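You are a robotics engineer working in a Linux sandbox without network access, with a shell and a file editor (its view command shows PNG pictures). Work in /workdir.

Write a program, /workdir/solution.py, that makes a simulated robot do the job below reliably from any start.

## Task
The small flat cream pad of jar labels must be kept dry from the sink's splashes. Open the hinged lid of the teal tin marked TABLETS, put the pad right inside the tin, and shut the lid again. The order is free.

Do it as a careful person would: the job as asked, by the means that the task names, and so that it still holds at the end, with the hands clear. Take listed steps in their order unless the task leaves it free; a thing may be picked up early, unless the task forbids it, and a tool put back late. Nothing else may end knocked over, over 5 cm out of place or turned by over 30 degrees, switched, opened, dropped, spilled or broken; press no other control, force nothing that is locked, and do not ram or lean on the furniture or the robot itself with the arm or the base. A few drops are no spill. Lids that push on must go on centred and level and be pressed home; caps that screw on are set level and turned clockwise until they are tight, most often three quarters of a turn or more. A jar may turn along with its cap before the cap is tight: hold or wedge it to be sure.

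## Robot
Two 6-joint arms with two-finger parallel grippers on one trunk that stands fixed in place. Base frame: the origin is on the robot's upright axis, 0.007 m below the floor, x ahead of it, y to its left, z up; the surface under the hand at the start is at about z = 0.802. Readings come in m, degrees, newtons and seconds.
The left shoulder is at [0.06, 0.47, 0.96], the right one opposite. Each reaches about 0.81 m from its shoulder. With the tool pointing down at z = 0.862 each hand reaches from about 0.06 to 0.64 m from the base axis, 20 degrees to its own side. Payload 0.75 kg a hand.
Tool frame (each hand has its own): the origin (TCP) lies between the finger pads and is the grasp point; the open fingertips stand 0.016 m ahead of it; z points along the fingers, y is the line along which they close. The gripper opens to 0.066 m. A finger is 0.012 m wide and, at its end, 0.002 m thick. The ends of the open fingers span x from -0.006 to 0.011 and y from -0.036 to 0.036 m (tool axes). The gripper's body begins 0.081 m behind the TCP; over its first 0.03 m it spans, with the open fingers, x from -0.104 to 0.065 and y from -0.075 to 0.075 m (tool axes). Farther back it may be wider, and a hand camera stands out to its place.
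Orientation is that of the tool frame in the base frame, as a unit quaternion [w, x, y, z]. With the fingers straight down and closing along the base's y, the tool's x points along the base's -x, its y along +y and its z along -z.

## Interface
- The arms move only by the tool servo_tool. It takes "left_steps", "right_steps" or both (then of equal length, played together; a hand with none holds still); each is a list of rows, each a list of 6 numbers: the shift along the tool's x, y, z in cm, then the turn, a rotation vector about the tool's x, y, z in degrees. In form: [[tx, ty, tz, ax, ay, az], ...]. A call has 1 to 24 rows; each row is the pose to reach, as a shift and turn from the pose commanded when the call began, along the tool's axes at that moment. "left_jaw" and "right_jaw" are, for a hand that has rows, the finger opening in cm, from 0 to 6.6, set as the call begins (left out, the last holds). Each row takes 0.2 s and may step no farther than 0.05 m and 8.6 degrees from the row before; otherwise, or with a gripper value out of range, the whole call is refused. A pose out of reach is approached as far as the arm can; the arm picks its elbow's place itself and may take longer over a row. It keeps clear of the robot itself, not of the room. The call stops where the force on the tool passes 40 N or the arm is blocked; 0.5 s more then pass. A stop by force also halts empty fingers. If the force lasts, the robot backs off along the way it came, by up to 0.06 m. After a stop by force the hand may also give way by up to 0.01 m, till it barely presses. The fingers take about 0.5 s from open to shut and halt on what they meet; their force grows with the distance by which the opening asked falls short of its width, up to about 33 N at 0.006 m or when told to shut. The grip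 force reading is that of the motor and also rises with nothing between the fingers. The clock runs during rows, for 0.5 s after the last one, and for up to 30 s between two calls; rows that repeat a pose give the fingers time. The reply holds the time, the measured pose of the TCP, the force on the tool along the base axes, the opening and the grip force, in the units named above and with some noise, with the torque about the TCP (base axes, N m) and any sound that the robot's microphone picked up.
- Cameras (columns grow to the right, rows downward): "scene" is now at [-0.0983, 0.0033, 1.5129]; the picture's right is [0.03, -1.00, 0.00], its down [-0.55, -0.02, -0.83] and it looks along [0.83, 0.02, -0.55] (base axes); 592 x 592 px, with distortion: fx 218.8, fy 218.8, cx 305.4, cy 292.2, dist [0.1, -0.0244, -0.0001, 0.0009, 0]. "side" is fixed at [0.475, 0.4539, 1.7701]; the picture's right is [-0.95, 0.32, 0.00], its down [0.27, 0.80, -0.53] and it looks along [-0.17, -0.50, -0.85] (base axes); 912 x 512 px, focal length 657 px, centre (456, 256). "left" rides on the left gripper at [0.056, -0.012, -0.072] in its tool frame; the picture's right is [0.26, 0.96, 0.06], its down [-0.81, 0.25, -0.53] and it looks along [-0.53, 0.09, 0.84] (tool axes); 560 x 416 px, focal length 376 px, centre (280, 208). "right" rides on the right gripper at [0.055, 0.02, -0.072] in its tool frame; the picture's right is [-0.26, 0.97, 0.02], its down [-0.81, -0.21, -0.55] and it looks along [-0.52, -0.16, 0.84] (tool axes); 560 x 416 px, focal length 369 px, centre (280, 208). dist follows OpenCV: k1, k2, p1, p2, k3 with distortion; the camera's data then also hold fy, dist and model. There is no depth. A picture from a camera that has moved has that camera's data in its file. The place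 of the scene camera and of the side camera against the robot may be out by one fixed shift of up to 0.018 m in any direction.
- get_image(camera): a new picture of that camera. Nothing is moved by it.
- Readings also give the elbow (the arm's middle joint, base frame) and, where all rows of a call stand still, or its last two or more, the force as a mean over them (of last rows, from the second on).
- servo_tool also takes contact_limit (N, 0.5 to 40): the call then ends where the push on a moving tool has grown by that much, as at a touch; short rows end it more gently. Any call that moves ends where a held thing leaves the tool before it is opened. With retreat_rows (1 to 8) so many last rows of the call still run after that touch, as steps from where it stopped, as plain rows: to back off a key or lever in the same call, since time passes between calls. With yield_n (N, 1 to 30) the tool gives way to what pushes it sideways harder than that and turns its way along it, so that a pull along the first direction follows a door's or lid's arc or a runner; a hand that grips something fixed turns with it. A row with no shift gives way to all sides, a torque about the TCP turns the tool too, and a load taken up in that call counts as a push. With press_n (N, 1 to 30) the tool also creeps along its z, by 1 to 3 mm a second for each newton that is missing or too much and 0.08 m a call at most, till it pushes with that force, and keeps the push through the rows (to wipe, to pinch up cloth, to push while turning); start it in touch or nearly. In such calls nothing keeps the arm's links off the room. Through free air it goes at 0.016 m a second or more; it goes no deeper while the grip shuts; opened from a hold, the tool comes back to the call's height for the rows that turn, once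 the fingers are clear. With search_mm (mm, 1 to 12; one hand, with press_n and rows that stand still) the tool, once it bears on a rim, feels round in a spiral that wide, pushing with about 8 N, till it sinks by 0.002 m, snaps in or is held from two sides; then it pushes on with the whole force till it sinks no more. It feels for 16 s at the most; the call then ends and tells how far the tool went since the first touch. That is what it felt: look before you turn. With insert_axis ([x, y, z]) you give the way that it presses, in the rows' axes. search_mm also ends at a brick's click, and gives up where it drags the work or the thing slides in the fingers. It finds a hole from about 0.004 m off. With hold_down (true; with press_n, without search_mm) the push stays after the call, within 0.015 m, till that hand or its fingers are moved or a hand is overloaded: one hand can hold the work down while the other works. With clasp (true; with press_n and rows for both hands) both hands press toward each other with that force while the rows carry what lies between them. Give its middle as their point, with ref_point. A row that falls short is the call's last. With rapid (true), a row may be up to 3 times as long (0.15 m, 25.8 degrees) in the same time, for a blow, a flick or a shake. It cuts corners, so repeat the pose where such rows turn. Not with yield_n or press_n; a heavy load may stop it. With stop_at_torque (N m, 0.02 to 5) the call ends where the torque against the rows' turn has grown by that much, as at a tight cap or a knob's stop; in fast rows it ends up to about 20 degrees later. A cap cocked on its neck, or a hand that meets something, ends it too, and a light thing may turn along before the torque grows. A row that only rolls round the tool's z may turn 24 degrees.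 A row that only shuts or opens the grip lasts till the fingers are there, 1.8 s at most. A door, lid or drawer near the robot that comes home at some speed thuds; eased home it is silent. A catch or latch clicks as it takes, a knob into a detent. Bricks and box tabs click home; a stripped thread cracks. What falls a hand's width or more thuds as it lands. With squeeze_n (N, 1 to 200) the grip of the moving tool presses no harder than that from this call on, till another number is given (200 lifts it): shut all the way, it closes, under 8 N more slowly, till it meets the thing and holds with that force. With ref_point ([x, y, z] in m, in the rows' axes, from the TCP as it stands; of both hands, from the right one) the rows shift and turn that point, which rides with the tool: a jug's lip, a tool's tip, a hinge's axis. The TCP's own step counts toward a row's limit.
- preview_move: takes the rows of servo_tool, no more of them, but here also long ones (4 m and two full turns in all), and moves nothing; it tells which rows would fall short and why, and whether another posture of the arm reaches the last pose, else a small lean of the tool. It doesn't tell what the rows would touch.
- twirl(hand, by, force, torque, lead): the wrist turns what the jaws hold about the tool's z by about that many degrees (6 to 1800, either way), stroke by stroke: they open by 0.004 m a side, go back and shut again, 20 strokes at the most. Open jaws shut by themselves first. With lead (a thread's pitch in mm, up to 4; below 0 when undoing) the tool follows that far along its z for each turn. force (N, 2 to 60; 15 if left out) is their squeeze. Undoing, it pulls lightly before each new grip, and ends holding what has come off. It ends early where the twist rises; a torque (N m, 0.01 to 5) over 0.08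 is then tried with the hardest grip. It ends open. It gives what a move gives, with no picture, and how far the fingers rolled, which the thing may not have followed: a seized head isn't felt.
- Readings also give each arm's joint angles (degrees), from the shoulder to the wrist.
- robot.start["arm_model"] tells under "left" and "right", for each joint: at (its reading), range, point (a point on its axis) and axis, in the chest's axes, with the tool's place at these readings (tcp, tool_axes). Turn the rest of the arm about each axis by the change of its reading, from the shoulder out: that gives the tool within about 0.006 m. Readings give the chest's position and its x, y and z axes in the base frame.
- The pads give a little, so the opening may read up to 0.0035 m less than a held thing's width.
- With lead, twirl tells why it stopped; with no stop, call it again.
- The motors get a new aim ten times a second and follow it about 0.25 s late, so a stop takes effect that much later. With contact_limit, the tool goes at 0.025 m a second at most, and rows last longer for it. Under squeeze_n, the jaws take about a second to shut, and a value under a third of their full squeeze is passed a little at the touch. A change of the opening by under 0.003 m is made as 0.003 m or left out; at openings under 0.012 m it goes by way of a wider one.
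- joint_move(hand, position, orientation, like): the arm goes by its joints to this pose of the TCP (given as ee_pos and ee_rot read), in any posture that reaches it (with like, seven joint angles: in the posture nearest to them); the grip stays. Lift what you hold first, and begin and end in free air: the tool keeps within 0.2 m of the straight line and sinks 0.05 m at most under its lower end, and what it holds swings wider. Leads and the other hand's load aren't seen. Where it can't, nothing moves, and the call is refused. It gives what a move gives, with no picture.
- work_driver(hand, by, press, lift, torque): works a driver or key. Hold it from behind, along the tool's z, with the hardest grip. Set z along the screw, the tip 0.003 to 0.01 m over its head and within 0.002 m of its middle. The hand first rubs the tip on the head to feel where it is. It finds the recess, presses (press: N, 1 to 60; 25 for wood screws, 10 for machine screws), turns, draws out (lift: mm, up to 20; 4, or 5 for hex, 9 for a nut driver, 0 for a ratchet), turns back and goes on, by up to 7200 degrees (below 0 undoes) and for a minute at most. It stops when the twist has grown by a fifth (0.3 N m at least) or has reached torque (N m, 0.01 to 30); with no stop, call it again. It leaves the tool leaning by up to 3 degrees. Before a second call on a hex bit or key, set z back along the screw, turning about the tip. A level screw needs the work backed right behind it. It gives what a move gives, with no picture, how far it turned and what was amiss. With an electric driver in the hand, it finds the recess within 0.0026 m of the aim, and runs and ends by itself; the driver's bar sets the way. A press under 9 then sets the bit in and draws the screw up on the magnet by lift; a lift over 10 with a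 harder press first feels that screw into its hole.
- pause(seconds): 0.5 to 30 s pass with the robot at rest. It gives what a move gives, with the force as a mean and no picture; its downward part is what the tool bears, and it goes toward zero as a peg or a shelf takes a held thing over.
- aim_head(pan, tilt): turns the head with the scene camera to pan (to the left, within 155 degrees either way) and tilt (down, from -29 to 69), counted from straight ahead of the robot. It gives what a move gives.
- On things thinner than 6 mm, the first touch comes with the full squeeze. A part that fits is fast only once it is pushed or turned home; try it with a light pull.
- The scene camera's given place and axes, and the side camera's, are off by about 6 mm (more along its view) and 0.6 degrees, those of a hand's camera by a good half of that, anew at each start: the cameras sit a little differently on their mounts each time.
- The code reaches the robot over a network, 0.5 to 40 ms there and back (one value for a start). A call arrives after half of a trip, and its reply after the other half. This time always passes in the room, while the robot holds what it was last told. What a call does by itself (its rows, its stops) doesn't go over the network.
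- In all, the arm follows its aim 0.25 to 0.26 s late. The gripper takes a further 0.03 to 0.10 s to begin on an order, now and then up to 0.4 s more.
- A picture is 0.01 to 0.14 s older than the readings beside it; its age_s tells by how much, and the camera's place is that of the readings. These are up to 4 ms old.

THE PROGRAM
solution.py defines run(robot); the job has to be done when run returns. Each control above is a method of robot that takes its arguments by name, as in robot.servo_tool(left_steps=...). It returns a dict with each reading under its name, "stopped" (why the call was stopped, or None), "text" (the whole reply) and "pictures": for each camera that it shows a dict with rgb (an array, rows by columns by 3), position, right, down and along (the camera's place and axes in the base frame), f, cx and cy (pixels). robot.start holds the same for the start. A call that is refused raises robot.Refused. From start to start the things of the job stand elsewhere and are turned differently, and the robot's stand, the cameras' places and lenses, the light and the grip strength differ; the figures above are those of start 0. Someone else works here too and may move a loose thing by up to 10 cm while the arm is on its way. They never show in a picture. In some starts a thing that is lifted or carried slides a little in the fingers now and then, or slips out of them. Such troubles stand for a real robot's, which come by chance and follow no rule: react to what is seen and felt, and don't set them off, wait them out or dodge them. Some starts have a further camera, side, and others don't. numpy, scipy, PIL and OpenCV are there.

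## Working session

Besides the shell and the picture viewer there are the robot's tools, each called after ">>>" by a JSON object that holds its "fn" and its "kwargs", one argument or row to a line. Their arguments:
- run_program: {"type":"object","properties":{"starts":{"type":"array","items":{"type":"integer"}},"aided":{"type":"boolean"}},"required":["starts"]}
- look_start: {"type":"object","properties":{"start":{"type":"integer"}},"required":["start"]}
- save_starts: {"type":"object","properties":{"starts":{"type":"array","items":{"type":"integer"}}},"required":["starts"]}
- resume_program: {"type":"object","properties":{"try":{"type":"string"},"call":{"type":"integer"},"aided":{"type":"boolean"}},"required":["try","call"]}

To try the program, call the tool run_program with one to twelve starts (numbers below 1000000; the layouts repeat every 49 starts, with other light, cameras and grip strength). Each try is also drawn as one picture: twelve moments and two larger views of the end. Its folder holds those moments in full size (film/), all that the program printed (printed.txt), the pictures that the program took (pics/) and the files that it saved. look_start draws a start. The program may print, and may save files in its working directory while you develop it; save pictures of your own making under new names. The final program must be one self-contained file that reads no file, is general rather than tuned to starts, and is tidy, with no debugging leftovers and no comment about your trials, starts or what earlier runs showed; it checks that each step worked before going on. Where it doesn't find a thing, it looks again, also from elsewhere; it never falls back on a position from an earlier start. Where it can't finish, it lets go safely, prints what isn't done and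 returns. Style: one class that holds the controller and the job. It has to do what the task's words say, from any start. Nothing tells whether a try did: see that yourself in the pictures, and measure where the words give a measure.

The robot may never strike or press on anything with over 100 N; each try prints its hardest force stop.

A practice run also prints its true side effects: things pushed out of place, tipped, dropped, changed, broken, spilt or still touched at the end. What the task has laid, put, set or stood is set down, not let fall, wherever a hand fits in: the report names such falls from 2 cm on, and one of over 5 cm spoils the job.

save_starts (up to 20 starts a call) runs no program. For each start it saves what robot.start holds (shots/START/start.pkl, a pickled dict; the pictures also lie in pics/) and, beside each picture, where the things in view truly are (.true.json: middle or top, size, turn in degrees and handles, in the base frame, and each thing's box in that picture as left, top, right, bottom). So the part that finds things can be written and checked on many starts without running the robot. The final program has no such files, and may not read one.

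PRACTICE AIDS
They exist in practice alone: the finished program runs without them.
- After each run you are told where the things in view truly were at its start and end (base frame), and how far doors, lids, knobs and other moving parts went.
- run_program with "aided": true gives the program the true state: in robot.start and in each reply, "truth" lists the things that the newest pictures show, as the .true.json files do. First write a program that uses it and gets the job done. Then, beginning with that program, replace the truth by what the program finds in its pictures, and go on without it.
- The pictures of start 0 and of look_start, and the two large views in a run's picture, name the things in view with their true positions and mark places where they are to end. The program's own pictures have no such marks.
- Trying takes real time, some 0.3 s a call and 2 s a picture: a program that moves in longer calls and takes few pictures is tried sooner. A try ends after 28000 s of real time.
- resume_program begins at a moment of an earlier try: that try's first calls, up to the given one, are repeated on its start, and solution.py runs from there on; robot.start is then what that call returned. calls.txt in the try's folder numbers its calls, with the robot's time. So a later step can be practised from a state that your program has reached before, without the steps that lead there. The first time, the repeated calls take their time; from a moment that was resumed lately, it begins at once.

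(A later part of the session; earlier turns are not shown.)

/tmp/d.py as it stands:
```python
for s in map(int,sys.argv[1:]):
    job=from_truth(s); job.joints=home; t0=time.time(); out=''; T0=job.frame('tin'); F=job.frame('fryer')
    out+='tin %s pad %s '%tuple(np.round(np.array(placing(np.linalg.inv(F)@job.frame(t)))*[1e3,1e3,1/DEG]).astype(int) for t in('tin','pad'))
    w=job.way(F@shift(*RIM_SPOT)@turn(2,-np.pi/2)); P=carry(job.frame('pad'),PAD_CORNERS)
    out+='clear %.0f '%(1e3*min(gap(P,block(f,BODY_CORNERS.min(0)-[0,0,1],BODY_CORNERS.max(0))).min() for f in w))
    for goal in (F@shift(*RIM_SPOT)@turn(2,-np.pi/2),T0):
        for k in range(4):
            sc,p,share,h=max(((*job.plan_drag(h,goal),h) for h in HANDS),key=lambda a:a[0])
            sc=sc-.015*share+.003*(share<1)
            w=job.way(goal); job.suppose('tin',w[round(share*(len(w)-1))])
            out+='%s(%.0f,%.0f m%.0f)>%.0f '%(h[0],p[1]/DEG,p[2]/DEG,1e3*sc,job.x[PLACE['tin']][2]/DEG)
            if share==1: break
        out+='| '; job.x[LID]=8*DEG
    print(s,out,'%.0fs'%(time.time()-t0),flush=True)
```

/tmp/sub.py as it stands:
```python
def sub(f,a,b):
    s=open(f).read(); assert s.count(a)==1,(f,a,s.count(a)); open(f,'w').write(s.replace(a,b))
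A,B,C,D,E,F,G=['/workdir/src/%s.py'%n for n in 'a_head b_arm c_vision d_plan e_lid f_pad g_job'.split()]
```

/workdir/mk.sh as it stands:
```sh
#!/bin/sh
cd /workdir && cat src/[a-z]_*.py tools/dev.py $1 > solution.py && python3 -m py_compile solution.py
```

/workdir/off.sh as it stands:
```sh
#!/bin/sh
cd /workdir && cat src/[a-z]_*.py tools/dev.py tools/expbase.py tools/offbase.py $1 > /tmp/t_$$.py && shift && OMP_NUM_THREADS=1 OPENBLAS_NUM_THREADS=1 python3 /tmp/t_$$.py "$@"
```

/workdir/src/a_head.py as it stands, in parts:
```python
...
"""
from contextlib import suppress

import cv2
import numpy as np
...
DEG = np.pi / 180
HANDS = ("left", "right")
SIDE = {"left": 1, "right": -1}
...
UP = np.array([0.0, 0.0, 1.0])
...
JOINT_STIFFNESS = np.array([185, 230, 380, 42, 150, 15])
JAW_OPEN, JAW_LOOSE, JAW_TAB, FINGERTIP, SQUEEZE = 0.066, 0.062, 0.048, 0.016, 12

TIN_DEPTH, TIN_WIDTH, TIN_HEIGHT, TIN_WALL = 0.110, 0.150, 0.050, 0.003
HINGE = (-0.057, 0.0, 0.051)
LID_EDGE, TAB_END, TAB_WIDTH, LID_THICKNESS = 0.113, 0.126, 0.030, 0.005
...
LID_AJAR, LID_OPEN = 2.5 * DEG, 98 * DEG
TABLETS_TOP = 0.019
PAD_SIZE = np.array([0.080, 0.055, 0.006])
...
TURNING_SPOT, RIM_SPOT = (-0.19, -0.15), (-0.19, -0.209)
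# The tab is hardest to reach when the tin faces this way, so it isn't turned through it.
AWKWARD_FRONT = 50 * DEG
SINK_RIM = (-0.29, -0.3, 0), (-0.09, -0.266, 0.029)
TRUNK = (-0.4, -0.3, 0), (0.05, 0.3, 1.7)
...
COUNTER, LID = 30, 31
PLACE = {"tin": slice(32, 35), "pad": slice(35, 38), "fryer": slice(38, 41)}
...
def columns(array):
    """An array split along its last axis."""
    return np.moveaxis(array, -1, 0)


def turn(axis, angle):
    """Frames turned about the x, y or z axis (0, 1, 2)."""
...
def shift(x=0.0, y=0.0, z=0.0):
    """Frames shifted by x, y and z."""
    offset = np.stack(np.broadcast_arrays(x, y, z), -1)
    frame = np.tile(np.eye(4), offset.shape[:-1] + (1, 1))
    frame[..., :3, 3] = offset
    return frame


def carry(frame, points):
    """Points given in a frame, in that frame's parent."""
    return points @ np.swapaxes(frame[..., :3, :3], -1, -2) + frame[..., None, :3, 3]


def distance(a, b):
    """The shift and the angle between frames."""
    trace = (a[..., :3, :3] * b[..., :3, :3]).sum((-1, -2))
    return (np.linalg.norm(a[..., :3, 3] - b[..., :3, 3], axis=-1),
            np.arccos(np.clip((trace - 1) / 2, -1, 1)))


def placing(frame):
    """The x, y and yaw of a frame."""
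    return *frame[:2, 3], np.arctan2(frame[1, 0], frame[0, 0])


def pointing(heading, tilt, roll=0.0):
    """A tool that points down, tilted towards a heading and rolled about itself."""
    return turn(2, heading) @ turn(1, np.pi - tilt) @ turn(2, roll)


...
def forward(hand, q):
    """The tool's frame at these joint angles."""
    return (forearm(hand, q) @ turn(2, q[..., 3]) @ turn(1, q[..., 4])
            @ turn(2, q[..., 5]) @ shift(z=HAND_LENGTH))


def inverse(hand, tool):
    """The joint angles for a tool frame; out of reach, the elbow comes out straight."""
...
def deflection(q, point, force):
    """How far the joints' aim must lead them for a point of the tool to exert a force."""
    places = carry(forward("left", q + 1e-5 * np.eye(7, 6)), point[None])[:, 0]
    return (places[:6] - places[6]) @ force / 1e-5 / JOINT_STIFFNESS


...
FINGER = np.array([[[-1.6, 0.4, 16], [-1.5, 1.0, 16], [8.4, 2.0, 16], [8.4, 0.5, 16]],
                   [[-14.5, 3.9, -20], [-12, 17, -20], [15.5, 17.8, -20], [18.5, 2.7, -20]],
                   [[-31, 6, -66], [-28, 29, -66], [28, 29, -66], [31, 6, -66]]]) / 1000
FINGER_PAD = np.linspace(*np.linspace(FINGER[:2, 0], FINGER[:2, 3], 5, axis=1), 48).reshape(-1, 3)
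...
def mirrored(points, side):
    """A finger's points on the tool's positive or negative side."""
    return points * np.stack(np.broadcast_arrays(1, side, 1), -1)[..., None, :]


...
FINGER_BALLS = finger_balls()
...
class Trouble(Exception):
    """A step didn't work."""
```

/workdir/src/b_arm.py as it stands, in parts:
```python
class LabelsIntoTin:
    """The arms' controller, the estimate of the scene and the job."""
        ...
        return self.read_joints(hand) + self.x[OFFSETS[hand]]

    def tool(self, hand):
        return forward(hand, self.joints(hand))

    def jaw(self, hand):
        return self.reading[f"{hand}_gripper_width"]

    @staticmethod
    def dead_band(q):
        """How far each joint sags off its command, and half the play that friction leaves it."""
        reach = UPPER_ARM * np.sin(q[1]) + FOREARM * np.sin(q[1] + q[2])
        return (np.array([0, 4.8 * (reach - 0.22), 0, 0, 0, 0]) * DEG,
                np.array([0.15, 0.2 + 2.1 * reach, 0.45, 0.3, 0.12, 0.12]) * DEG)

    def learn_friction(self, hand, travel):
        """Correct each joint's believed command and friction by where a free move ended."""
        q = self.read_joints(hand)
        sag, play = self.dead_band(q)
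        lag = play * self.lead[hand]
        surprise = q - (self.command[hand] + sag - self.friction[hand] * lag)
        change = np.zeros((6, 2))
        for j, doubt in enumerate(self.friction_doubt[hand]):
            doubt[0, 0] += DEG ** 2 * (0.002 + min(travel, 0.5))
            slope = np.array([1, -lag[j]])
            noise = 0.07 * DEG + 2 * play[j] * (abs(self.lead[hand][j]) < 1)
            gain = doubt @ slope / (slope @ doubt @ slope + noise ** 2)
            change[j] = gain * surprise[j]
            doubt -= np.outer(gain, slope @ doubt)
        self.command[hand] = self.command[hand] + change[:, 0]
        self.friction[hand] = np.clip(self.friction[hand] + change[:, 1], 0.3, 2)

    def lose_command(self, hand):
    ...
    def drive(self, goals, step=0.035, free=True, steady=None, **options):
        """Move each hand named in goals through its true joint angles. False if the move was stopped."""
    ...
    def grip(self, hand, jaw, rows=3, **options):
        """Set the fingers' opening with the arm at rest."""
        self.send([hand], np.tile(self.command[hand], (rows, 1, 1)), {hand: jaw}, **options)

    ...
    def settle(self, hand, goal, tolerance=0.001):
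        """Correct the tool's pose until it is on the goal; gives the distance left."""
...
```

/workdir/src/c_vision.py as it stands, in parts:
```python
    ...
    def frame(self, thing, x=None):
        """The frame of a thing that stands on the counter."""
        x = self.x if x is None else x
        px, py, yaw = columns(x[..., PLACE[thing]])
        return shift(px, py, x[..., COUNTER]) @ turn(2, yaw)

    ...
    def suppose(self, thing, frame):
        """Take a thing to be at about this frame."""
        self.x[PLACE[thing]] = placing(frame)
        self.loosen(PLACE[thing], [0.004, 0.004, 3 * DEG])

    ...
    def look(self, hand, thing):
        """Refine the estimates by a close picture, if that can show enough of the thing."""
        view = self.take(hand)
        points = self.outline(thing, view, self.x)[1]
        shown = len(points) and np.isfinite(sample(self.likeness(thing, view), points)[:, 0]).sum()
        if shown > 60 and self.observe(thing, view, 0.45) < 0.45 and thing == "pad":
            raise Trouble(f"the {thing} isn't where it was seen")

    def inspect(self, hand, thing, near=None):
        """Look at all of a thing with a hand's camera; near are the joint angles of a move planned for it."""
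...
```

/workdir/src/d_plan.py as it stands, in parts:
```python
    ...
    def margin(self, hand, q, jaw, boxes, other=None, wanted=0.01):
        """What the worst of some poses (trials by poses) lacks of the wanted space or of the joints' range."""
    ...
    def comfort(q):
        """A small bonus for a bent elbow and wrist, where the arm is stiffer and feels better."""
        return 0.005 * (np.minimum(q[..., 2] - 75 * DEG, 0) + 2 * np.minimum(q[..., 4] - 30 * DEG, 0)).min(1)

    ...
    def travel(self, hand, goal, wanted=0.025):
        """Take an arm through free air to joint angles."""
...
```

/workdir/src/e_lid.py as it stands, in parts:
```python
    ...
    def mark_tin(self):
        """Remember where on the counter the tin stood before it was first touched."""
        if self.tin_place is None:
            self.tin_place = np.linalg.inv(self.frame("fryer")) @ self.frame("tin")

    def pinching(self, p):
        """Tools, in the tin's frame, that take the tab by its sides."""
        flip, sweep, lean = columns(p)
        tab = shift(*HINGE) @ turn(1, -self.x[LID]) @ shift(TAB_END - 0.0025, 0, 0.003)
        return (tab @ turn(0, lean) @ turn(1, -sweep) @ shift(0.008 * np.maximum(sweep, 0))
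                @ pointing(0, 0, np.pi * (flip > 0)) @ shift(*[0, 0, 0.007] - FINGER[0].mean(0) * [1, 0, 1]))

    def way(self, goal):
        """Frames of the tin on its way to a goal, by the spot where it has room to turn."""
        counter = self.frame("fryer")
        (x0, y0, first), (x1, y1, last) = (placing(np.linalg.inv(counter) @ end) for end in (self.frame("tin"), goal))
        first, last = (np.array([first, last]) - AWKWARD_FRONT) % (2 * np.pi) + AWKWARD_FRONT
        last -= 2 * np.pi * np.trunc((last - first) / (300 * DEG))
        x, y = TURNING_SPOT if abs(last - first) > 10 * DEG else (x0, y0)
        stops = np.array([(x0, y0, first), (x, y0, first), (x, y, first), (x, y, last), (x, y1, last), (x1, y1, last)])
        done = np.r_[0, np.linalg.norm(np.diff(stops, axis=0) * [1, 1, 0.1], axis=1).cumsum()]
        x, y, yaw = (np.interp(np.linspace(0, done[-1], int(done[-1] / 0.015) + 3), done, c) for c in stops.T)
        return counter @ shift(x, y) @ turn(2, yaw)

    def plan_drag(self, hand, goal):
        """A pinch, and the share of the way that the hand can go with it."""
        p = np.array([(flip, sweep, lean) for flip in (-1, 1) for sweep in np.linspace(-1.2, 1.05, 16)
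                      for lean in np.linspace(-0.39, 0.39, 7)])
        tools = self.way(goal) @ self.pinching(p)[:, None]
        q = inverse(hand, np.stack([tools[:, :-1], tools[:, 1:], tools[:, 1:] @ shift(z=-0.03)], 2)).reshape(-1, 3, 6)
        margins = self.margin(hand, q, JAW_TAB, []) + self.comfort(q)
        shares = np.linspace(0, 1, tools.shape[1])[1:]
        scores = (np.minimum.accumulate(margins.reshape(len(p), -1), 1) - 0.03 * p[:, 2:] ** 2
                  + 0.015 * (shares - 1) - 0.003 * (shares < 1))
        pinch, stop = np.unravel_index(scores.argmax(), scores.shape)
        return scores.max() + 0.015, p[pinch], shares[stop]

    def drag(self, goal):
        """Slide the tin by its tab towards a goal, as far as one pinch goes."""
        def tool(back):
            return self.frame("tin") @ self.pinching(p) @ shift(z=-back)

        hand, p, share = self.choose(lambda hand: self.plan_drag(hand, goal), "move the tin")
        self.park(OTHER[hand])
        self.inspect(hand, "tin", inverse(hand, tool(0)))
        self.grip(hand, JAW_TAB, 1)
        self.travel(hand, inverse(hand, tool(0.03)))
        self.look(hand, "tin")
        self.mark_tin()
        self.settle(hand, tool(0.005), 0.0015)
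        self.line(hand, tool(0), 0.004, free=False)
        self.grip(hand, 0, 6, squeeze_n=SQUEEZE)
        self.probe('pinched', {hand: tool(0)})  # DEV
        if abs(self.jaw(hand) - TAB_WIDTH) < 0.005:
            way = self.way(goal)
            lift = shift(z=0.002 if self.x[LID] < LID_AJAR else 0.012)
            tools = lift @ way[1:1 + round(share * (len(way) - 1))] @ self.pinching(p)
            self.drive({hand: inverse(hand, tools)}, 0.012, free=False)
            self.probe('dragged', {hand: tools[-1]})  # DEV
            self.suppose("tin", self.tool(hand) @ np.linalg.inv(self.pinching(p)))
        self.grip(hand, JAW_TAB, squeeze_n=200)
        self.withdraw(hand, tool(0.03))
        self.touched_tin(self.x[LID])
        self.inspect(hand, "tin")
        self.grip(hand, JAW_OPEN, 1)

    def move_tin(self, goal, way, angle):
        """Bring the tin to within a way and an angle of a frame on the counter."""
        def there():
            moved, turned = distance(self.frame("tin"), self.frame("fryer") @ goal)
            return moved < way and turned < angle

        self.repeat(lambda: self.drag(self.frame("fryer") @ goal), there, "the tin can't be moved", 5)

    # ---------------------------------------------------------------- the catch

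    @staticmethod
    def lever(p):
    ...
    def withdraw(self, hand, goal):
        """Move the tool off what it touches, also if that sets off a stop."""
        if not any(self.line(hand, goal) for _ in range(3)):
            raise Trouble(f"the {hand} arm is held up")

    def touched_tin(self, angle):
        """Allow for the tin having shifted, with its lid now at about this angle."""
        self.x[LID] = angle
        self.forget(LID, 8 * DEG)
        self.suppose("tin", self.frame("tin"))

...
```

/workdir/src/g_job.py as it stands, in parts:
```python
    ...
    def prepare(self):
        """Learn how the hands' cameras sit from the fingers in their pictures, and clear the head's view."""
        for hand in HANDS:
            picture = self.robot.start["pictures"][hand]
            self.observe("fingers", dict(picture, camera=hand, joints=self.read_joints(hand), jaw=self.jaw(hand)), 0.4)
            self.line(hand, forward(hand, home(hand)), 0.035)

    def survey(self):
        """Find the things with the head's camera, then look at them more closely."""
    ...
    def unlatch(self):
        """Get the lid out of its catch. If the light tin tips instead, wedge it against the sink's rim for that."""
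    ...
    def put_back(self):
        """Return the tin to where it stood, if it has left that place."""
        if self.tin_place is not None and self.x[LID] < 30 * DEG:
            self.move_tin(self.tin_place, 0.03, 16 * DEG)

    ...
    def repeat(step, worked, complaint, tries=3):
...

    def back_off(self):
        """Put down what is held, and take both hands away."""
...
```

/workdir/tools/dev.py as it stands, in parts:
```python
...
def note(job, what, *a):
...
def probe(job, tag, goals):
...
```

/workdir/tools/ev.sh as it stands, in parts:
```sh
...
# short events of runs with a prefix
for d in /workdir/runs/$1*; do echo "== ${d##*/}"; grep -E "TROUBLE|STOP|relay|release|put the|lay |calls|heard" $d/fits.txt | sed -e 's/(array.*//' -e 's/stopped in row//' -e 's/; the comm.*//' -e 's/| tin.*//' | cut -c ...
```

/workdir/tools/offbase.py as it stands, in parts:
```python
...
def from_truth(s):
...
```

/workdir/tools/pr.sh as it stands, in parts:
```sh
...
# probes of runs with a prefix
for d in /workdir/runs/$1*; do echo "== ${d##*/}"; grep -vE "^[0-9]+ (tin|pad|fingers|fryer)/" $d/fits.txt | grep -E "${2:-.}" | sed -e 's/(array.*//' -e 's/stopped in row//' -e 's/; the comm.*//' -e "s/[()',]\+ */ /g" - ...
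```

View /workdir/v/a.png

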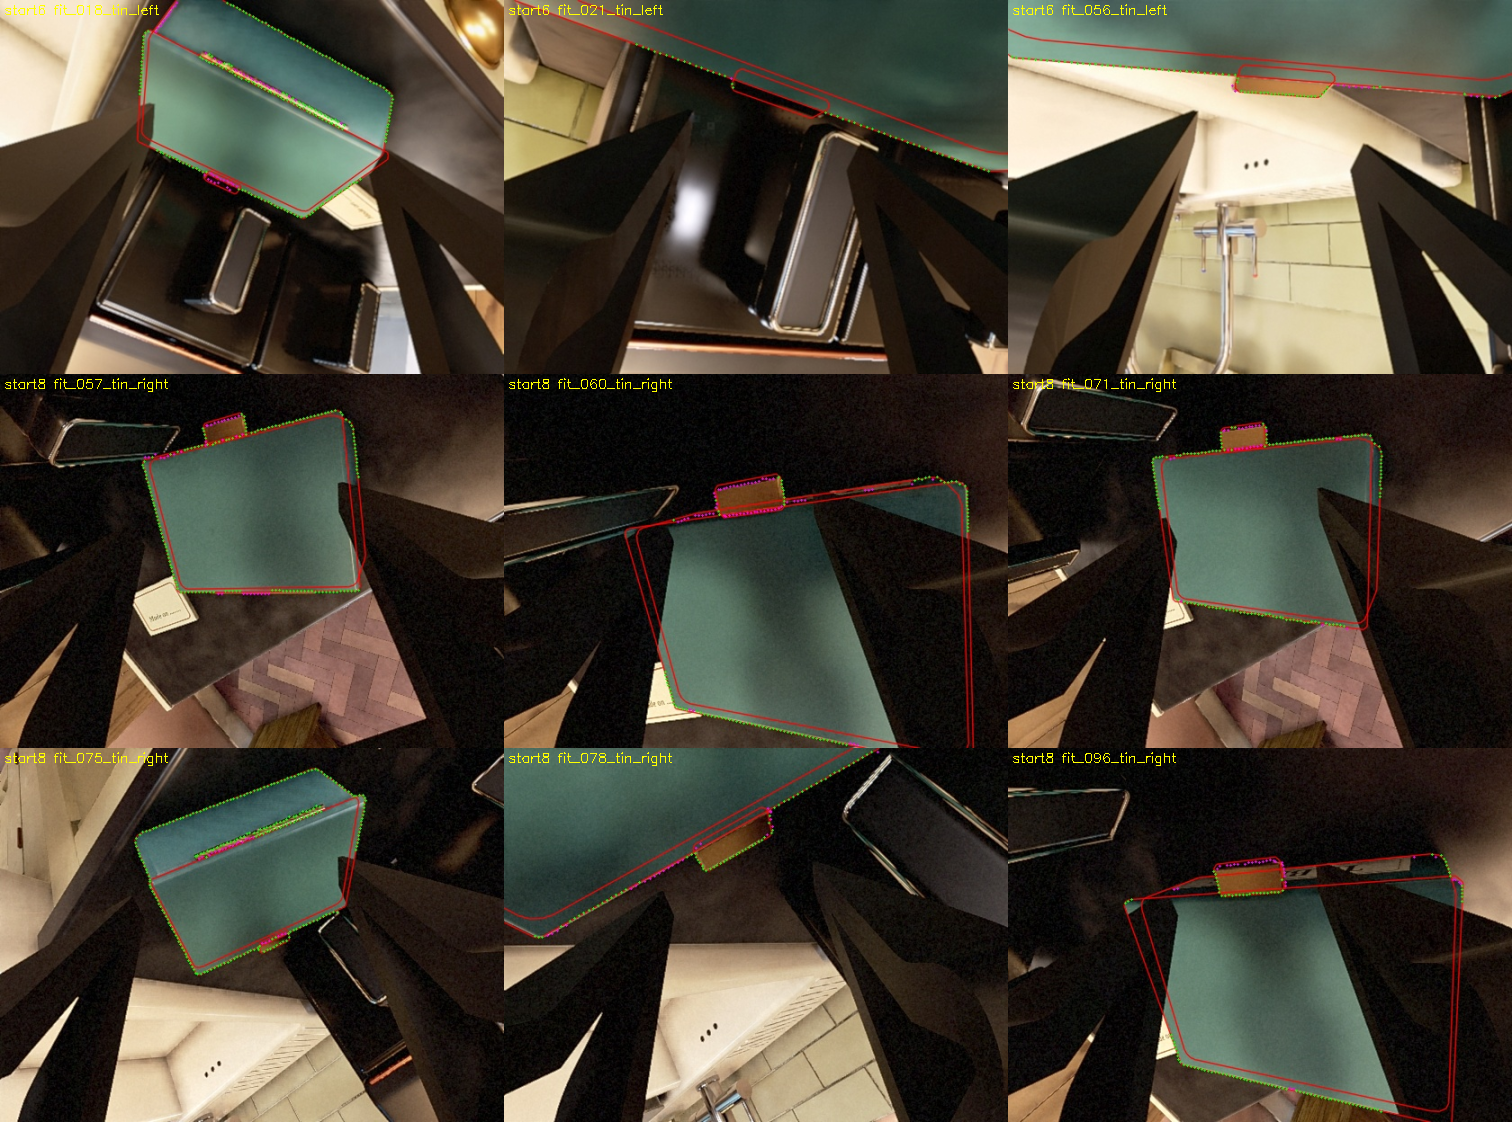

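```bash
cd /workdir && for s in 9 10 11 13 14; do grep -E "move the tin|pinched|dragged|STOP|TROUBLE" runs/042_start$s/fits.txt | sed -e 's/move the tin//' -e 's/array//' -e 's/np.float64//' -e 's/stopped in row//' -e 's/; the comm.*//' -e 's/| tin.*lid/lid/' -e "s/[][()',]\+ */ /g" -e 's/  */ /g' | cut -c1-60 | tr '\n' ';'; echo; echo; done
cat > /tmp/o.py <<'EOF'
def pinch(flip,sweep,lean,depth,clear=.0015):
    tool=turn(0,lean)@turn(1,-sweep)@pointing(0,0,np.pi*(flip>0))
    w=.015*np.cos(lean)
    pads=np.stack([carry(tool,mirrored(FINGER_PAD*[1,0,1]+[0,w,0],s)) for s in(1,-1)])
    dz=.003-depth-pads[:,:,2].min(1).max(); pads=pads+[0,0,dz]
    dx=LID_EDGE+clear-pads[...,0][pads[...,2]<.0053+clear].min(); pads=pads+[dx,0,0]
    return [min(TAB_END-p[abs(p[:,2]-.003-e)<.0012,0].min(initial=1) for p in pads) for e in(0,-.003,.003)]
for sweep in np.linspace(-1.2,1.05,16):
    print('%5.2f'%sweep,end=' ')
    for lean in (0,.13,.26,.39):
        r=max((min(pinch(1,sweep,lean,d)),d) for d in (.005,.007,.009,.012)); r2=min(pinch(-1,sweep,lean,r[1]))
        print('| %4.1f %4.1f d%2.0f'%(max(r[0]*1e3,-9),max(r2*1e3,-9),r[1]*1e3),end=' ')
    print()
EOF
./off.sh /tmp/o.py
```

```text
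51 STOP 3 right hand : the held thing left the tool;59 left -1 -2 1. -0.6 -0.26 0.4838709677419355 ;69 pinched l -1 -2 2 F 8 4 3 w 31.0 lid -0.0;72 dragged l -0 -3 2 F 22 1 -1 w 31.2 lid -0.0;77 right -3 13 1. -0.75 0. 1.0 ;87 pinched r -0 1 -1 F -1 -12 -0 w 31.7 lid -0.0;91 dragged r 1 -0 -5 F -15 -14 -4 w 31.7 lid 0.0;114 STOP 2 left hand : the held thing left the tool;126 STOP 4 left hand : the held thing left the tool;133 right -3 3 1. -0.75 0. 0.4375 ;145 pinched r 1 1 -3 F -0 3 6 w 31.4 lid 7.0;148 dragged r 2 1 1 F 18 -7 -6 w 31.7 lid 14.9;153 left 4 -2 1. -0.9 0.26 0.8421052631578947 ;163 pinched l -1 1 -2 F 2 4 5 w 31.2 lid 14.7;167 dragged l 3 0 -1 F 13 -17 -4 w 31.2 lid 21.0;172 right 8 13 -1. 1.05 0. 1.0 ;183 pinched r 1 -1 -1 F -7 10 0 w 0.0 lid 14.5;188 right 11 13 -1. 1.05 -0.13 1.0 ;198 pinched r 2 -2 3 F -3 2 5 w 0.0 lid 2.6;203 right 12 12 -1. 1.05 -0.13 1.0 ;213 pinched r -1 -1 2 F -12 15 3 w 0.0 lid 2.5;218 TROUBLE the tin can t be moved;226 left 12 12 -1. -0.75 -0.26 1.0 ;236 pinched l -2 -1 0 F 10 7 -1 w 31.2 lid 2.7;238 dragged l -2 2 -1 F 14 13 -4 w 31.0 lid 7.9;

46 STOP 2 right hand : the held thing left the tool;53 left -21 -21 1. -0.6 -0.39 0.5151515151515151 ;63 pinched l -1 -0 2 F 13 11 0 w 30.4 lid -0.0;67 dragged l 1 -1 2 F 22 4 1 w 30.4 lid 0.0;72 right 1 13 1. -0.75 -0.13 1.0 ;83 pinched r -1 2 -1 F 0 0 4 w 31.5 lid -0.0;87 dragged r 1 0 -1 F -12 -14 -2 w 31.5 lid 0.0;126 STOP 1 left hand : the held thing left the tool;133 right -2 3 1. -0.75 0. 0.3939393939393939 ;144 pinched r -0 -1 -2 F 6 -8 0 w 31.5 lid 7.3;147 dragged r -0 -0 1 F 18 -5 -4 w 31.5 lid 16.7;152 left 6 -3 1. -1.05 0.13 0.8571428571428571 ;162 pinched l 1 -1 -3 F -1 -16 -1 w 31.5 lid 15.3;166 dragged l 4 -3 -4 F 13 -15 -4 w 31.5 lid 19.0;171 right 2 4 -1. 1.05 0. 0.6000000000000001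 ;185 pinched r 1 -2 -0 F -5 7 1 w 0.4 lid 2.6;190 right 2 4 -1. 1.05 -0.13 0.6000000000000001 ;200 pinched r 1 -2 3 F -5 3 4 w 0.8 lid 2.6;205 right 3 4 -1. 1.05 -0.13 0.6000000000000001 ;217 pinched r -0 0 2 F -6 3 6 w 0.0 lid 2.5;222 TROUBLE the tin can t be moved;230 left 4 4 -1. -0.75 -0.26 0.6000000000000001 ;240 pinched l -2 0 1 F 9 12 0 w 31.2 lid 2.8;242 dragged l -2 4 -1 F 10 15 -2 w 31.2 lid 7.8;

54 right 1 13 1. -0.6 -0.13 1.0 ;66 pinched r -2 0 -1 F -0 -6 6 w 31.5 lid -0.0;70 dragged r 1 -0 -5 F -14 -18 0 w 31.5 lid 0.0;106 STOP 3 left hand : the held thing left the tool;113 right 0 13 1. -0.75 -0.13 1.0 ;123 pinched r -0 -1 -2 F 3 -5 2 w 31.6 lid 7.0;127 dragged r -6 -17 2 F 27 -19 -1 w 31.6 lid 13.7;

81 STOP 19 left hand : the held thing left the tool;81 TROUBLE the pad isn t between the fingers;97 TROUBLE the pad wasn t found;113 TROUBLE the pad wasn t found;129 TROUBLE the pad wasn t found;145 TROUBLE the pad wasn t found;161 TROUBLE the pad wasn t found;177 TROUBLE the pad wasn t found;193 TROUBLE the pad wasn t found;

53 left 12 10 1. 0.9 0.13 1.0 ;65 pinched l 1 -4 1 F -10 -5 2 w 0.0 lid -0.0;70 left 12 12 1. 0.9 0.13 1.0 ;81 pinched l 2 -7 1 F -16 -9 -1 w 0.0 lid -0.0;86 left 12 12 1. 0.9 0.13 1.0 ;95 pinched l 2 -3 0 F -11 -5 2 w 0.0 lid -0.0;100 left 12 11 1. 0.9 0.13 1.0 ;109 pinched l 3 -4 1 F -3 -3 2 w 0.4 lid -0.0;114 left 12 11 1. 0.9 0.13 1.0 ;126 pinched l 4 -6 2 F -6 -4 3 w 0.0 lid -0.0;131 TROUBLE the tin can t be moved;139 left 13 12 1. 1.05 0. 1.0 ;151 pinched l -1 -0 -0 F -14 -8 1 w 30.4 lid -0.0;153 dragged l -1 1 -3 F -28 -10 -2 w 30.4 lid 0.0;195 STOP 4 left hand : the held thing left the tool;203 left 12 8 1. 0.75 0.13 1.0 ;214 pinched l 3 1 0 F 1 -0 4 w 0.0 lid 5.7;219 left 13 10 1. 0.9 0. 1.0 ;231 pinched l 1 -0 -2 F -15 -15 0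 w 31.2 lid 2.6;234 dragged l 2 -2 -3 F -10 -16 -0 w 30.4 lid 7.2;

-1.20 |  9.7  9.7 d 7 |  8.8  8.8 d 5 |  4.7  3.9 d 5 |  0.4 -1.2 d 5 
-1.05 |  9.4  9.3 d 9 |  7.8  7.0 d 7 |  6.2  5.4 d 5 |  2.5  1.5 d 5 
-0.90 |  9.4  9.2 d 9 |  8.1  7.8 d 7 |  6.8  6.4 d 5 |  4.6  3.6 d 5 
-0.75 |  9.7  9.7 d 7 |  8.9  8.2 d 7 |  7.0  6.0 d 7 |  6.4  5.3 d 5 
-0.60 | 10.1  9.7 d 9 |  9.4  8.9 d 7 |  8.4  7.7 d 7 |  7.4  6.1 d 7 
-0.45 | 11.0 10.7 d 7 | 10.6 10.0 d 7 | 10.1  9.3 d 7 |  9.7  8.4 d 7 
-0.30 | 11.2 11.2 d12 | 11.1 11.1 d12 | 10.9 11.0 d12 | 10.7 11.0 d 7 
-0.15 | 10.4 10.8 d12 |  9.8 10.3 d12 |  8.8  9.8 d12 |  8.0  9.3 d12 
 0.00 |  9.6 10.0 d12 |  8.2  8.9 d 9 |  6.8  7.8 d 7 |  5.5  6.8 d 9 
 0.15 |  8.8  8.9 d 9 |  6.5  7.2 d12 |  4.2  5.3 d12 |  2.2  3.7 d12 
 0.30 |  7.6  7.6 d 9 |  4.7  5.0 d 9 |  1.7  2.4 d12 | -1.7  0.3 d 5 
 0.45 |  6.3  6.2 d 7 |  2.2  3.1 d12 | -1.8 -0.6 d 9 | -4.7 -3.8 d12 
 0.60 |  4.3  4.8 d 9 | -1.7  0.5 d12 | -5.0 -5.0 d12 | -4.3 -4.4 d12 
 0.75 |  0.7  2.0 d12 | -3.0 -4.1 d12 | -2.2 -3.4 d12 | -1.5 -2.8 d12 
 0.90 |  0.8  1.2 d12 |  1.5 -0.2 d12 | -4.3 -2.2 d12 | -3.1 -4.6 d 9 
 1.05 | -0.7 -4.7 d 7 | -0.7 -4.7 d 7 | -0.1 -3.9 d 7 | -4.5 -3.2 d12 
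```

```bash
cd /workdir && python3 - <<'EOF'
exec(open('/tmp/sub.py').read())
s=open(E).read()
a=s.index('    def pinching(self, p):'); b=s.index('    def way(self, goal):')
s=s[:a]+'''    @staticmethod
    def pinch(p):
        """Tools, in the lid's frame, that take the tab by its sides, and how much of these they cover."""
        flip, sweep, lean = columns(p)
        tool = turn(0, lean) @ turn(1, -sweep) @ pointing(0, 0, np.pi * (flip > 0))
        x, _, z = columns(np.stack([carry(tool, FINGER_PAD * [1, 0, 1] + [0, side * TAB_WIDTH / 2, 0])
                                    for side in (1, -1)]))
        up = -0.005 - z.min(-1).max(0)
        out = LID_EDGE + 0.0015 - np.where(z + up[..., None] < 0.007, x, 1).min((0, -1))
        near = np.where(np.abs(z + up[..., None]) < 0.0012, x, 1).min(-1).max(0) + out
        return shift(out, 0, up) @ tool, TAB_END - near

    def pinching(self, p):
        """Those tools in the tin's frame."""
        return shift(*HINGE) @ turn(1, -self.x[LID]) @ self.pinch(p)[0]

'''+s[b:]
open(E,'w').write(s)
sub(E,'''for sweep in np.linspace(-1.2, 1.05, 16)
                      for lean in np.linspace(-0.39, 0.39, 7)])
''','''for sweep in np.linspace(-1.2, 0.6, 13)
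                      for lean in np.linspace(-0.44, 0.44, 9)])
        p = p[self.pinch(p)[1] > 0.003]
''')
sub(E,''' - 0.03 * p[:, 2:] ** 2
''',''' - 0.02 * p[:, 2:] ** 2
                  + np.minimum(self.pinch(p)[1] - 0.008, 0)[:, None]
''')
EOF
sed -i 's/^    out+=.tin %s pad.*$//; s/^    out+=.clear.*$//; s/print(s,out,/print(s,"%.0f"%(placing(T0)[2]\/DEG),out,/' /tmp/d.py
(./off.sh /tmp/d.py $(seq 0 24) > /tmp/d1.txt &  ./off.sh /tmp/d.py $(seq 25 48) > /tmp/d2.txt; wait); cat /tmp/d1.txt /tmp/d2.txt | grep -E "m-([0-9]{2,}|[89])"
```

```text
0 25 l(17,-13 m-28)>-57 r(-69,6 m-3)>-87 | r(-69,0 m-1)>-73 l(26,-6 m-9)>25 l(17,-13 m-9)>25 l(0,-19 m-28)>25 |  1s
1 33 r(34,0 m-6)>-8 r(17,13 m-14)>-94 | r(-69,0 m0)>-80 r(0,19 m-6)>-24 r(26,6 m-8)>33 |  2s
5 1 r(34,0 m-6)>-6 r(0,25 m-81)>-90 | r(-69,0 m-0)>-85 r(-69,6 m-1)>-77 r(-69,6 m-3)>-69 r(-9,25 m-7)>-38 |  1s
6 21 l(9,-19 m-43)>2 l(34,0 m-6)>-85 r(-52,6 m-0)>-85 | r(-69,0 m-0)>-85 l(34,0 m-6)>19 l(17,-13 m-14)>21 |  1s
8 -36 r(0,25 m-75)>-90 | r(-9,25 m-7)>-36 r(0,25 m-12)>-36 r(0,25 m-16)>-36 r(0,25 m-17)>-36 |  1s
9 100 l(-34,-25 m-16)>173 r(-34,-6 m-1)>-90 | r(-43,-6 m-0)>-171 l(-52,0 m-2)>100 l(-69,-6 m-0)>100 l(-43,-19 m-3)>100 |  4s
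10 94 l(-43,-19 m-25)>-179 r(-34,-6 m-1)>-90 | r(-52,0 m-1)>-179 l(-52,0 m-1)>94 l(-69,-6 m-0)>94 l(-60,-13 m-3)>94 |  4s
19 161 l(-69,0 m-0)>161 r(-52,-19 m-6)>-97 r(-69,6 m-3)>-75 r(0,25 m-16)>-51 | r(0,25 m-14)>-84 r(-52,-6 m-3)>167 l(-69,0 m-0)>161 |  2s
21 133 r(-26,-25 m-13)>-91 | r(-43,-6 m-1)>173 l(-52,6 m-1)>133 |  2s
27 -19 l(-60,0 m-129)>-90 | r(-69,6 m-1)>-75 r(0,25 m-9)>-19 r(0,25 m-15)>-19 r(0,25 m-76)>-19 |  1s
38 131 l(-60,-6 m-1)>146 r(-34,-25 m-7)>-116 r(-17,25 m-8)>-51 | r(-17,25 m-7)>-140 r(-52,-6 m-2)>166 l(-52,-6 m-3)>131 |  2s
46 98 l(-17,-25 m-14)>177 r(-43,-13 m-5)>-86 | r(-52,0 m-1)>-159 l(-52,-6 m-2)>98 l(-26,-25 m-4)>98 l(-9,-25 m-13)>98 |  4s
```

```bash
cd /workdir && cp src/e_lid.py tools/e_lid_pinch.txt && python3 - <<'EOF'
exec(open('/tmp/sub.py').read())
s=open(E).read()
a=s.index('    @staticmethod\n    def pinch(p):'); b=s.index('    def move_tin(self')
s=s[:a]+'''    def way(self, goal):
        """Frames of the tin on its way to a goal, by the spot where it has room to turn."""
        counter = self.frame("fryer")
        (x0, y0, first), (x1, y1, last) = placing(np.linalg.inv(counter) @ self.frame("tin")), placing(goal)
        last = first + (last - first + np.pi) % (2 * np.pi) - np.pi
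        x, y = TURNING_SPOT if abs(last - first) > 12 * DEG else (x0, y0)
        stops = np.array([(x0, y0, first), (x, y0, first), (x, y, first), (x, y, last), (x, y1, last), (x1, y1, last)])
        done = np.r_[0, np.linalg.norm(np.diff(stops, axis=0) * [1, 1, 0.1], axis=1).cumsum()]
        x, y, yaw = (np.interp(np.linspace(0, done[-1], int(done[-1] / 0.02) + 3), done, c) for c in stops.T)
        return counter @ shift(x, y) @ turn(2, yaw)

    @staticmethod
    def clamping(hand, tin, p, off=0.0):
        """Tools whose shut fingertips touch a wall of the tin or stand off it, and that spot with x outward."""
        face, along, heading, tilt, roll = columns(p)
        depth, width = np.where(face % 2, TIN_WIDTH, TIN_DEPTH), np.where(face % 2, TIN_DEPTH, TIN_WIDTH)
        wall = (tin @ turn(2, (face + 1 - SIDE[hand]) * np.pi / 2)
                @ shift(depth / 2, SIDE[hand] * along * width, CLAMP_HEIGHT))
        tool = pointing(SIDE[hand] * heading - placing(wall)[2], tilt, roll) @ shift(*-FINGER[0].mean(0) * [1, 0, 1])
        x, _, z = columns(carry(tool, np.vstack([FINGER_BALLS[:36, :3], FINGER_BALLS[:36, :3] * [1, -1, 1]])))
        nearest = np.where(z < TIN_HEIGHT + LID_THICKNESS - CLAMP_HEIGHT, x, 1).min(-1)
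        return wall @ shift(off - nearest, 0, 1.5 * max(off - 0.01, 0)) @ tool, wall, -nearest

    def plan_drag(self, goal):
        """A rating, each hand's way to touch the tin, and the share of the way that they can go so."""
        tins = self.way(goal)
        faces = [face for face in range(4) if (tins[0] @ turn(2, face * np.pi / 2))[1, 0] > 0.2]
        p = np.array([[(*spot, *pose) for pose in product(np.linspace(-1.9, -0.7, 4), (0.6, 0.85, 1.1),
                                                          np.arange(4) * np.pi / 2)]
                      for spot in product(faces, (-0.35, -0.27, 0.27, 0.35))])
        scores = {}
        for hand in HANDS:
            tools, _, overhang = self.clamping(hand, tins[:16], p[:, :, None])
            q = inverse(hand, np.stack([tools, shift(z=0.02) @ tools], -3)).reshape(-1, 2, 6)
            margins = (self.margin(hand, q, 0, []) + self.comfort(q)).reshape(overhang.shape)
            scores[hand] = np.minimum.accumulate(margins + np.minimum(0.007 - overhang, 0), -1)
        stops = np.arange(len(tins[:16]))
        total = sum(score.max(1) for score in scores.values()) - (stops < 2)
        spot, stop = np.unravel_index((total + 0.0008 * stops + 0.003 * (stops == len(tins) - 1)).argmax(), total.shape)
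        return (total[spot, stop], {hand: p[spot, scores[hand][spot, :, stop].argmax()] for hand in HANDS},
                stop / (len(tins) - 1))

'''+s[b:]
open(E,'w').write(s)
sub(A,'''# The tab is hardest to reach when the tin faces this way, so it isn't turned through it.
AWKWARD_FRONT = 50 * DEG
''','')
sub(A,'TABLETS_TOP = 0.019','TABLETS_TOP, CLAMP_HEIGHT = 0.019, 0.040')
sub(A,'from contextlib import suppress\n','from contextlib import suppress\nfrom itertools import product\n')
sub(A,'''of a frame."""
    return *frame[:2, 3], np.arctan2(frame[1, 0], frame[0, 0])''','''of frames."""
    return frame[..., 0, 3], frame[..., 1, 3], np.arctan2(frame[..., 1, 0], frame[..., 0, 0])''')
EOF
cat > /tmp/d.py <<'EOF'
for s in map(int,sys.argv[1:]):
    job=from_truth(s); job.joints=home; t0=time.time(); out=''; T0=job.frame('tin'); F=job.frame('fryer')
    for goal in (shift(*RIM_SPOT)@turn(2,-np.pi/2),np.linalg.inv(F)@T0):
        for k in range(5):
            sc,p,share=job.plan_drag(goal)
            w=job.way(goal); job.suppose('tin',w[round(share*(len(w)-1))])
            out+='m%.0f>%.0f '%(1e3*sc,job.x[PLACE['tin']][2]/DEG)
            if share==1: break
        out+='| '; job.x[LID]=8*DEG
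    print(s,'%.0f'%(placing(T0)[2]/DEG),out,'%.0fs'%(time.time()-t0),flush=True)
EOF
(./off.sh /tmp/d.py $(seq 0 24) > /tmp/d1.txt &  ./off.sh /tmp/d.py $(seq 25 48) > /tmp/d2.txt; wait); cat /tmp/d1.txt /tmp/d2.txt
```

```text
0 25 m-0>-67 m-1>-87 | m-2>-14 m-0>25 |  5s
1 33 m-3>-76 m-1>-94 | m-2>-13 m0>33 |  3s
2 -71 m-1>-85 | m-1>-71 |  1s
3 -109 m-1>-89 | m-1>-109 |  1s
4 167 m-1>-108 m-1>-91 | m-1>-160 m-0>167 |  4s
5 1 m-3>-53 m-2>-90 | m-3>-23 m-3>1 |  3s
6 21 m-0>-59 m-1>-85 | m-2>-18 m-0>21 |  3s
7 -77 m-1>-89 | m-1>-77 |  1s
8 -36 m-3>-90 | m-3>-36 |  1s
9 100 m-0>163 m-4>-90 | m-1>-164 m-0>105 m0>100 |  5s
10 94 m0>163 m-7>-90 | m-1>-165 m-0>104 m0>94 |  5s
11 170 m0>-108 m-1>-90 | m-1>-169 m0>170 |  3s
12 94 m-1>165 m-2>-105 m-1>-89 | m-1>-162 m-1>109 m0>94 |  5s
13 82 m-1>12 m-2>-79 m-1>-95 | m-1>-21 m-3>82 |  4s
14 -66 m-1>-92 | m-1>-66 |  1s
15 -172 m-3>-88 | m-2>-172 |  1s
16 126 m-4>-105 m-1>-87 | m-2>-158 m-2>126 |  3s
17 -169 m-3>-91 | m-1>-169 m0>-169 |  2s
18 3 m0>-66 m-1>-84 | m-2>3 |  2s
19 161 m-3>-125 m-3>-51 | m-3>-125 m-3>161 |  4s
20 -113 m-2>-90 | m-2>-113 |  1s
21 133 m-0>-112 m-1>-91 | m-1>-166 m-0>133 |  4s
22 -82 m-1>-85 | m-1>-82 |  1s
23 93 m0>165 m-4>-90 | m-1>-163 m-0>109 m0>93 |  5s
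24 153 m-2>-104 m-1>-87 | m-2>-165 m0>153 |  4s
25 -137 m-1>-87 | m-1>-137 |  3s
26 155 m-0>-109 m-1>-90 | m-1>-162 m0>155 |  4s
27 -19 m-5>-90 | m-5>-19 |  2s
28 71 m-5>-70 m-1>-90 | m-2>-15 m-2>71 |  4s
29 -83 m-1>-84 | m-1>-83 |  1s
30 7 m-1>-56 m-2>-85 | m-4>7 |  2s
31 109 m-1>159 m-1>-110 m-1>-83 | m-2>-158 m-0>122 m-0>109 |  6s
32 113 m-4>-103 m-1>-83 | m-2>-167 m-1>113 |  4s
33 166 m-0>-111 m-1>-93 | m-2>-162 m0>166 |  4s
34 -99 m-2>-90 | m-1>-99 |  1s
35 -150 m-3>-83 m-1>-83 | m-1>-150 m-1>-150 |  3s
36 -90 m-1>-92 | m-1>-90 |  1s
37 -178 m-4>-90 | m-1>-167 m-0>-178 |  2s
38 131 m-3>161 m-2>-124 m-4>-51 | m-4>-124 m-3>156 m-3>131 |  6s
39 172 m-1>-108 m-1>-90 | m-2>-161 m0>172 |  2s
40 -175 m-2>-109 m-1>-92 | m-2>-159 m-2>-175 |  3s
41 78 m-2>-60 m-1>-90 | m-1>-17 m-2>78 |  4s
42 -156 m-2>-104 m-1>-85 | m-2>-156 m-1>-156 |  3s
43 -137 m-1>-90 | m-1>-137 |  2s
44 -115 m-1>-90 | m-1>-115 |  1s
45 -152 m-3>-90 | m-3>-152 |  2s
46 98 m-1>167 m-8>-86 | m-2>-160 m0>118 m-0>98 |  5s
47 -35 m-1>-90 | m-1>-35 |  2s
48 -162 m-2>-111 m-1>-84 | m-2>-162 m-1>-162 |  3s
```

```bash
cd /workdir && python3 - <<'EOF'
exec(open('/tmp/sub.py').read())
s=open(E).read()
a=s.index('    def move_tin(self'); b=s.index('    # ---------------------------------------------------------------- the catch')
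s=s[:a]+'''    def drag(self, goal):
        """Slide the tin between the fingertips of both hands towards a goal, as far as they reach."""
        def joints(hand, off):
            return inverse(hand, self.clamping(hand, self.frame("tin"), plans[hand], off)[0])

        def squeezing(hand, tin):
            tool, wall, _ = self.clamping(hand, tin, plans[hand])
            q = inverse(hand, tool)
            return q + deflection(q, FINGERTIP * UP, -CLAMP_FORCE * wall[:3, 0])

        score, plans, share = self.plan_drag(goal)
        self.note('drag', round(1e3 * score), round(share, 2), plans)  # DEV
        if score < -0.025:
            raise Trouble("the hands can't take the tin between them")
        for hand in sorted(HANDS, key=self.parked):
            self.inspect(hand, "tin", joints(hand, 0))
            self.grip(hand, 0)
            self.travel(hand, joints(hand, 0.035))
        for hand in HANDS:
            self.look(hand, "tin")
            self.settle(hand, forward(hand, joints(hand, 0.007)), 0.002)
        self.mark_tin()
        tins = self.way(goal)
        tins = tins[:1 + round(share * (len(tins) - 1))]
        self.drive({hand: [squeezing(hand, tin) for tin in tins] for hand in HANDS}, 0.01, free=False)
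        self.suppose("tin", tins[-1])
        self.probe('dragged', {hand: forward(hand, joints(hand, 0)) for hand in HANDS})  # DEV
        self.drive({hand: [joints(hand, 0.01)] for hand in HANDS}, 0.006)
        self.touched_tin(self.x[LID])
        for hand in HANDS:
            self.withdraw(hand, forward(hand, joints(hand, 0.05)))
            self.grip(hand, JAW_OPEN, 1)
        self.inspect("left", "tin")

    def move_tin(self, goal, way, angle):
        """Bring the tin to within a way and an angle of a frame on the counter."""
        def there():
            moved, turned = distance(self.frame("tin"), self.frame("fryer") @ goal)
            return moved < way and turned < angle

        self.repeat(lambda: self.drag(goal), there, "the tin can't be moved", 5)

'''+s[b:]
open(E,'w').write(s)
sub(A,'JAW_OPEN, JAW_LOOSE, JAW_TAB, FINGERTIP, SQUEEZE = 0.066, 0.062, 0.048, 0.016, 12','JAW_OPEN, JAW_LOOSE, FINGERTIP = 0.066, 0.062, 0.016\nSQUEEZE, CLAMP_FORCE = 12, 6')
EOF
cat > e.py <<'EOF'
def work(job):
    job.prepare(); job.survey(); job.stiff=True; job.unlatch(); job.put_back(); job.back_off()
LabelsIntoTin.work=work
EOF
./mk.sh e.py
```

```text
(no output)
```

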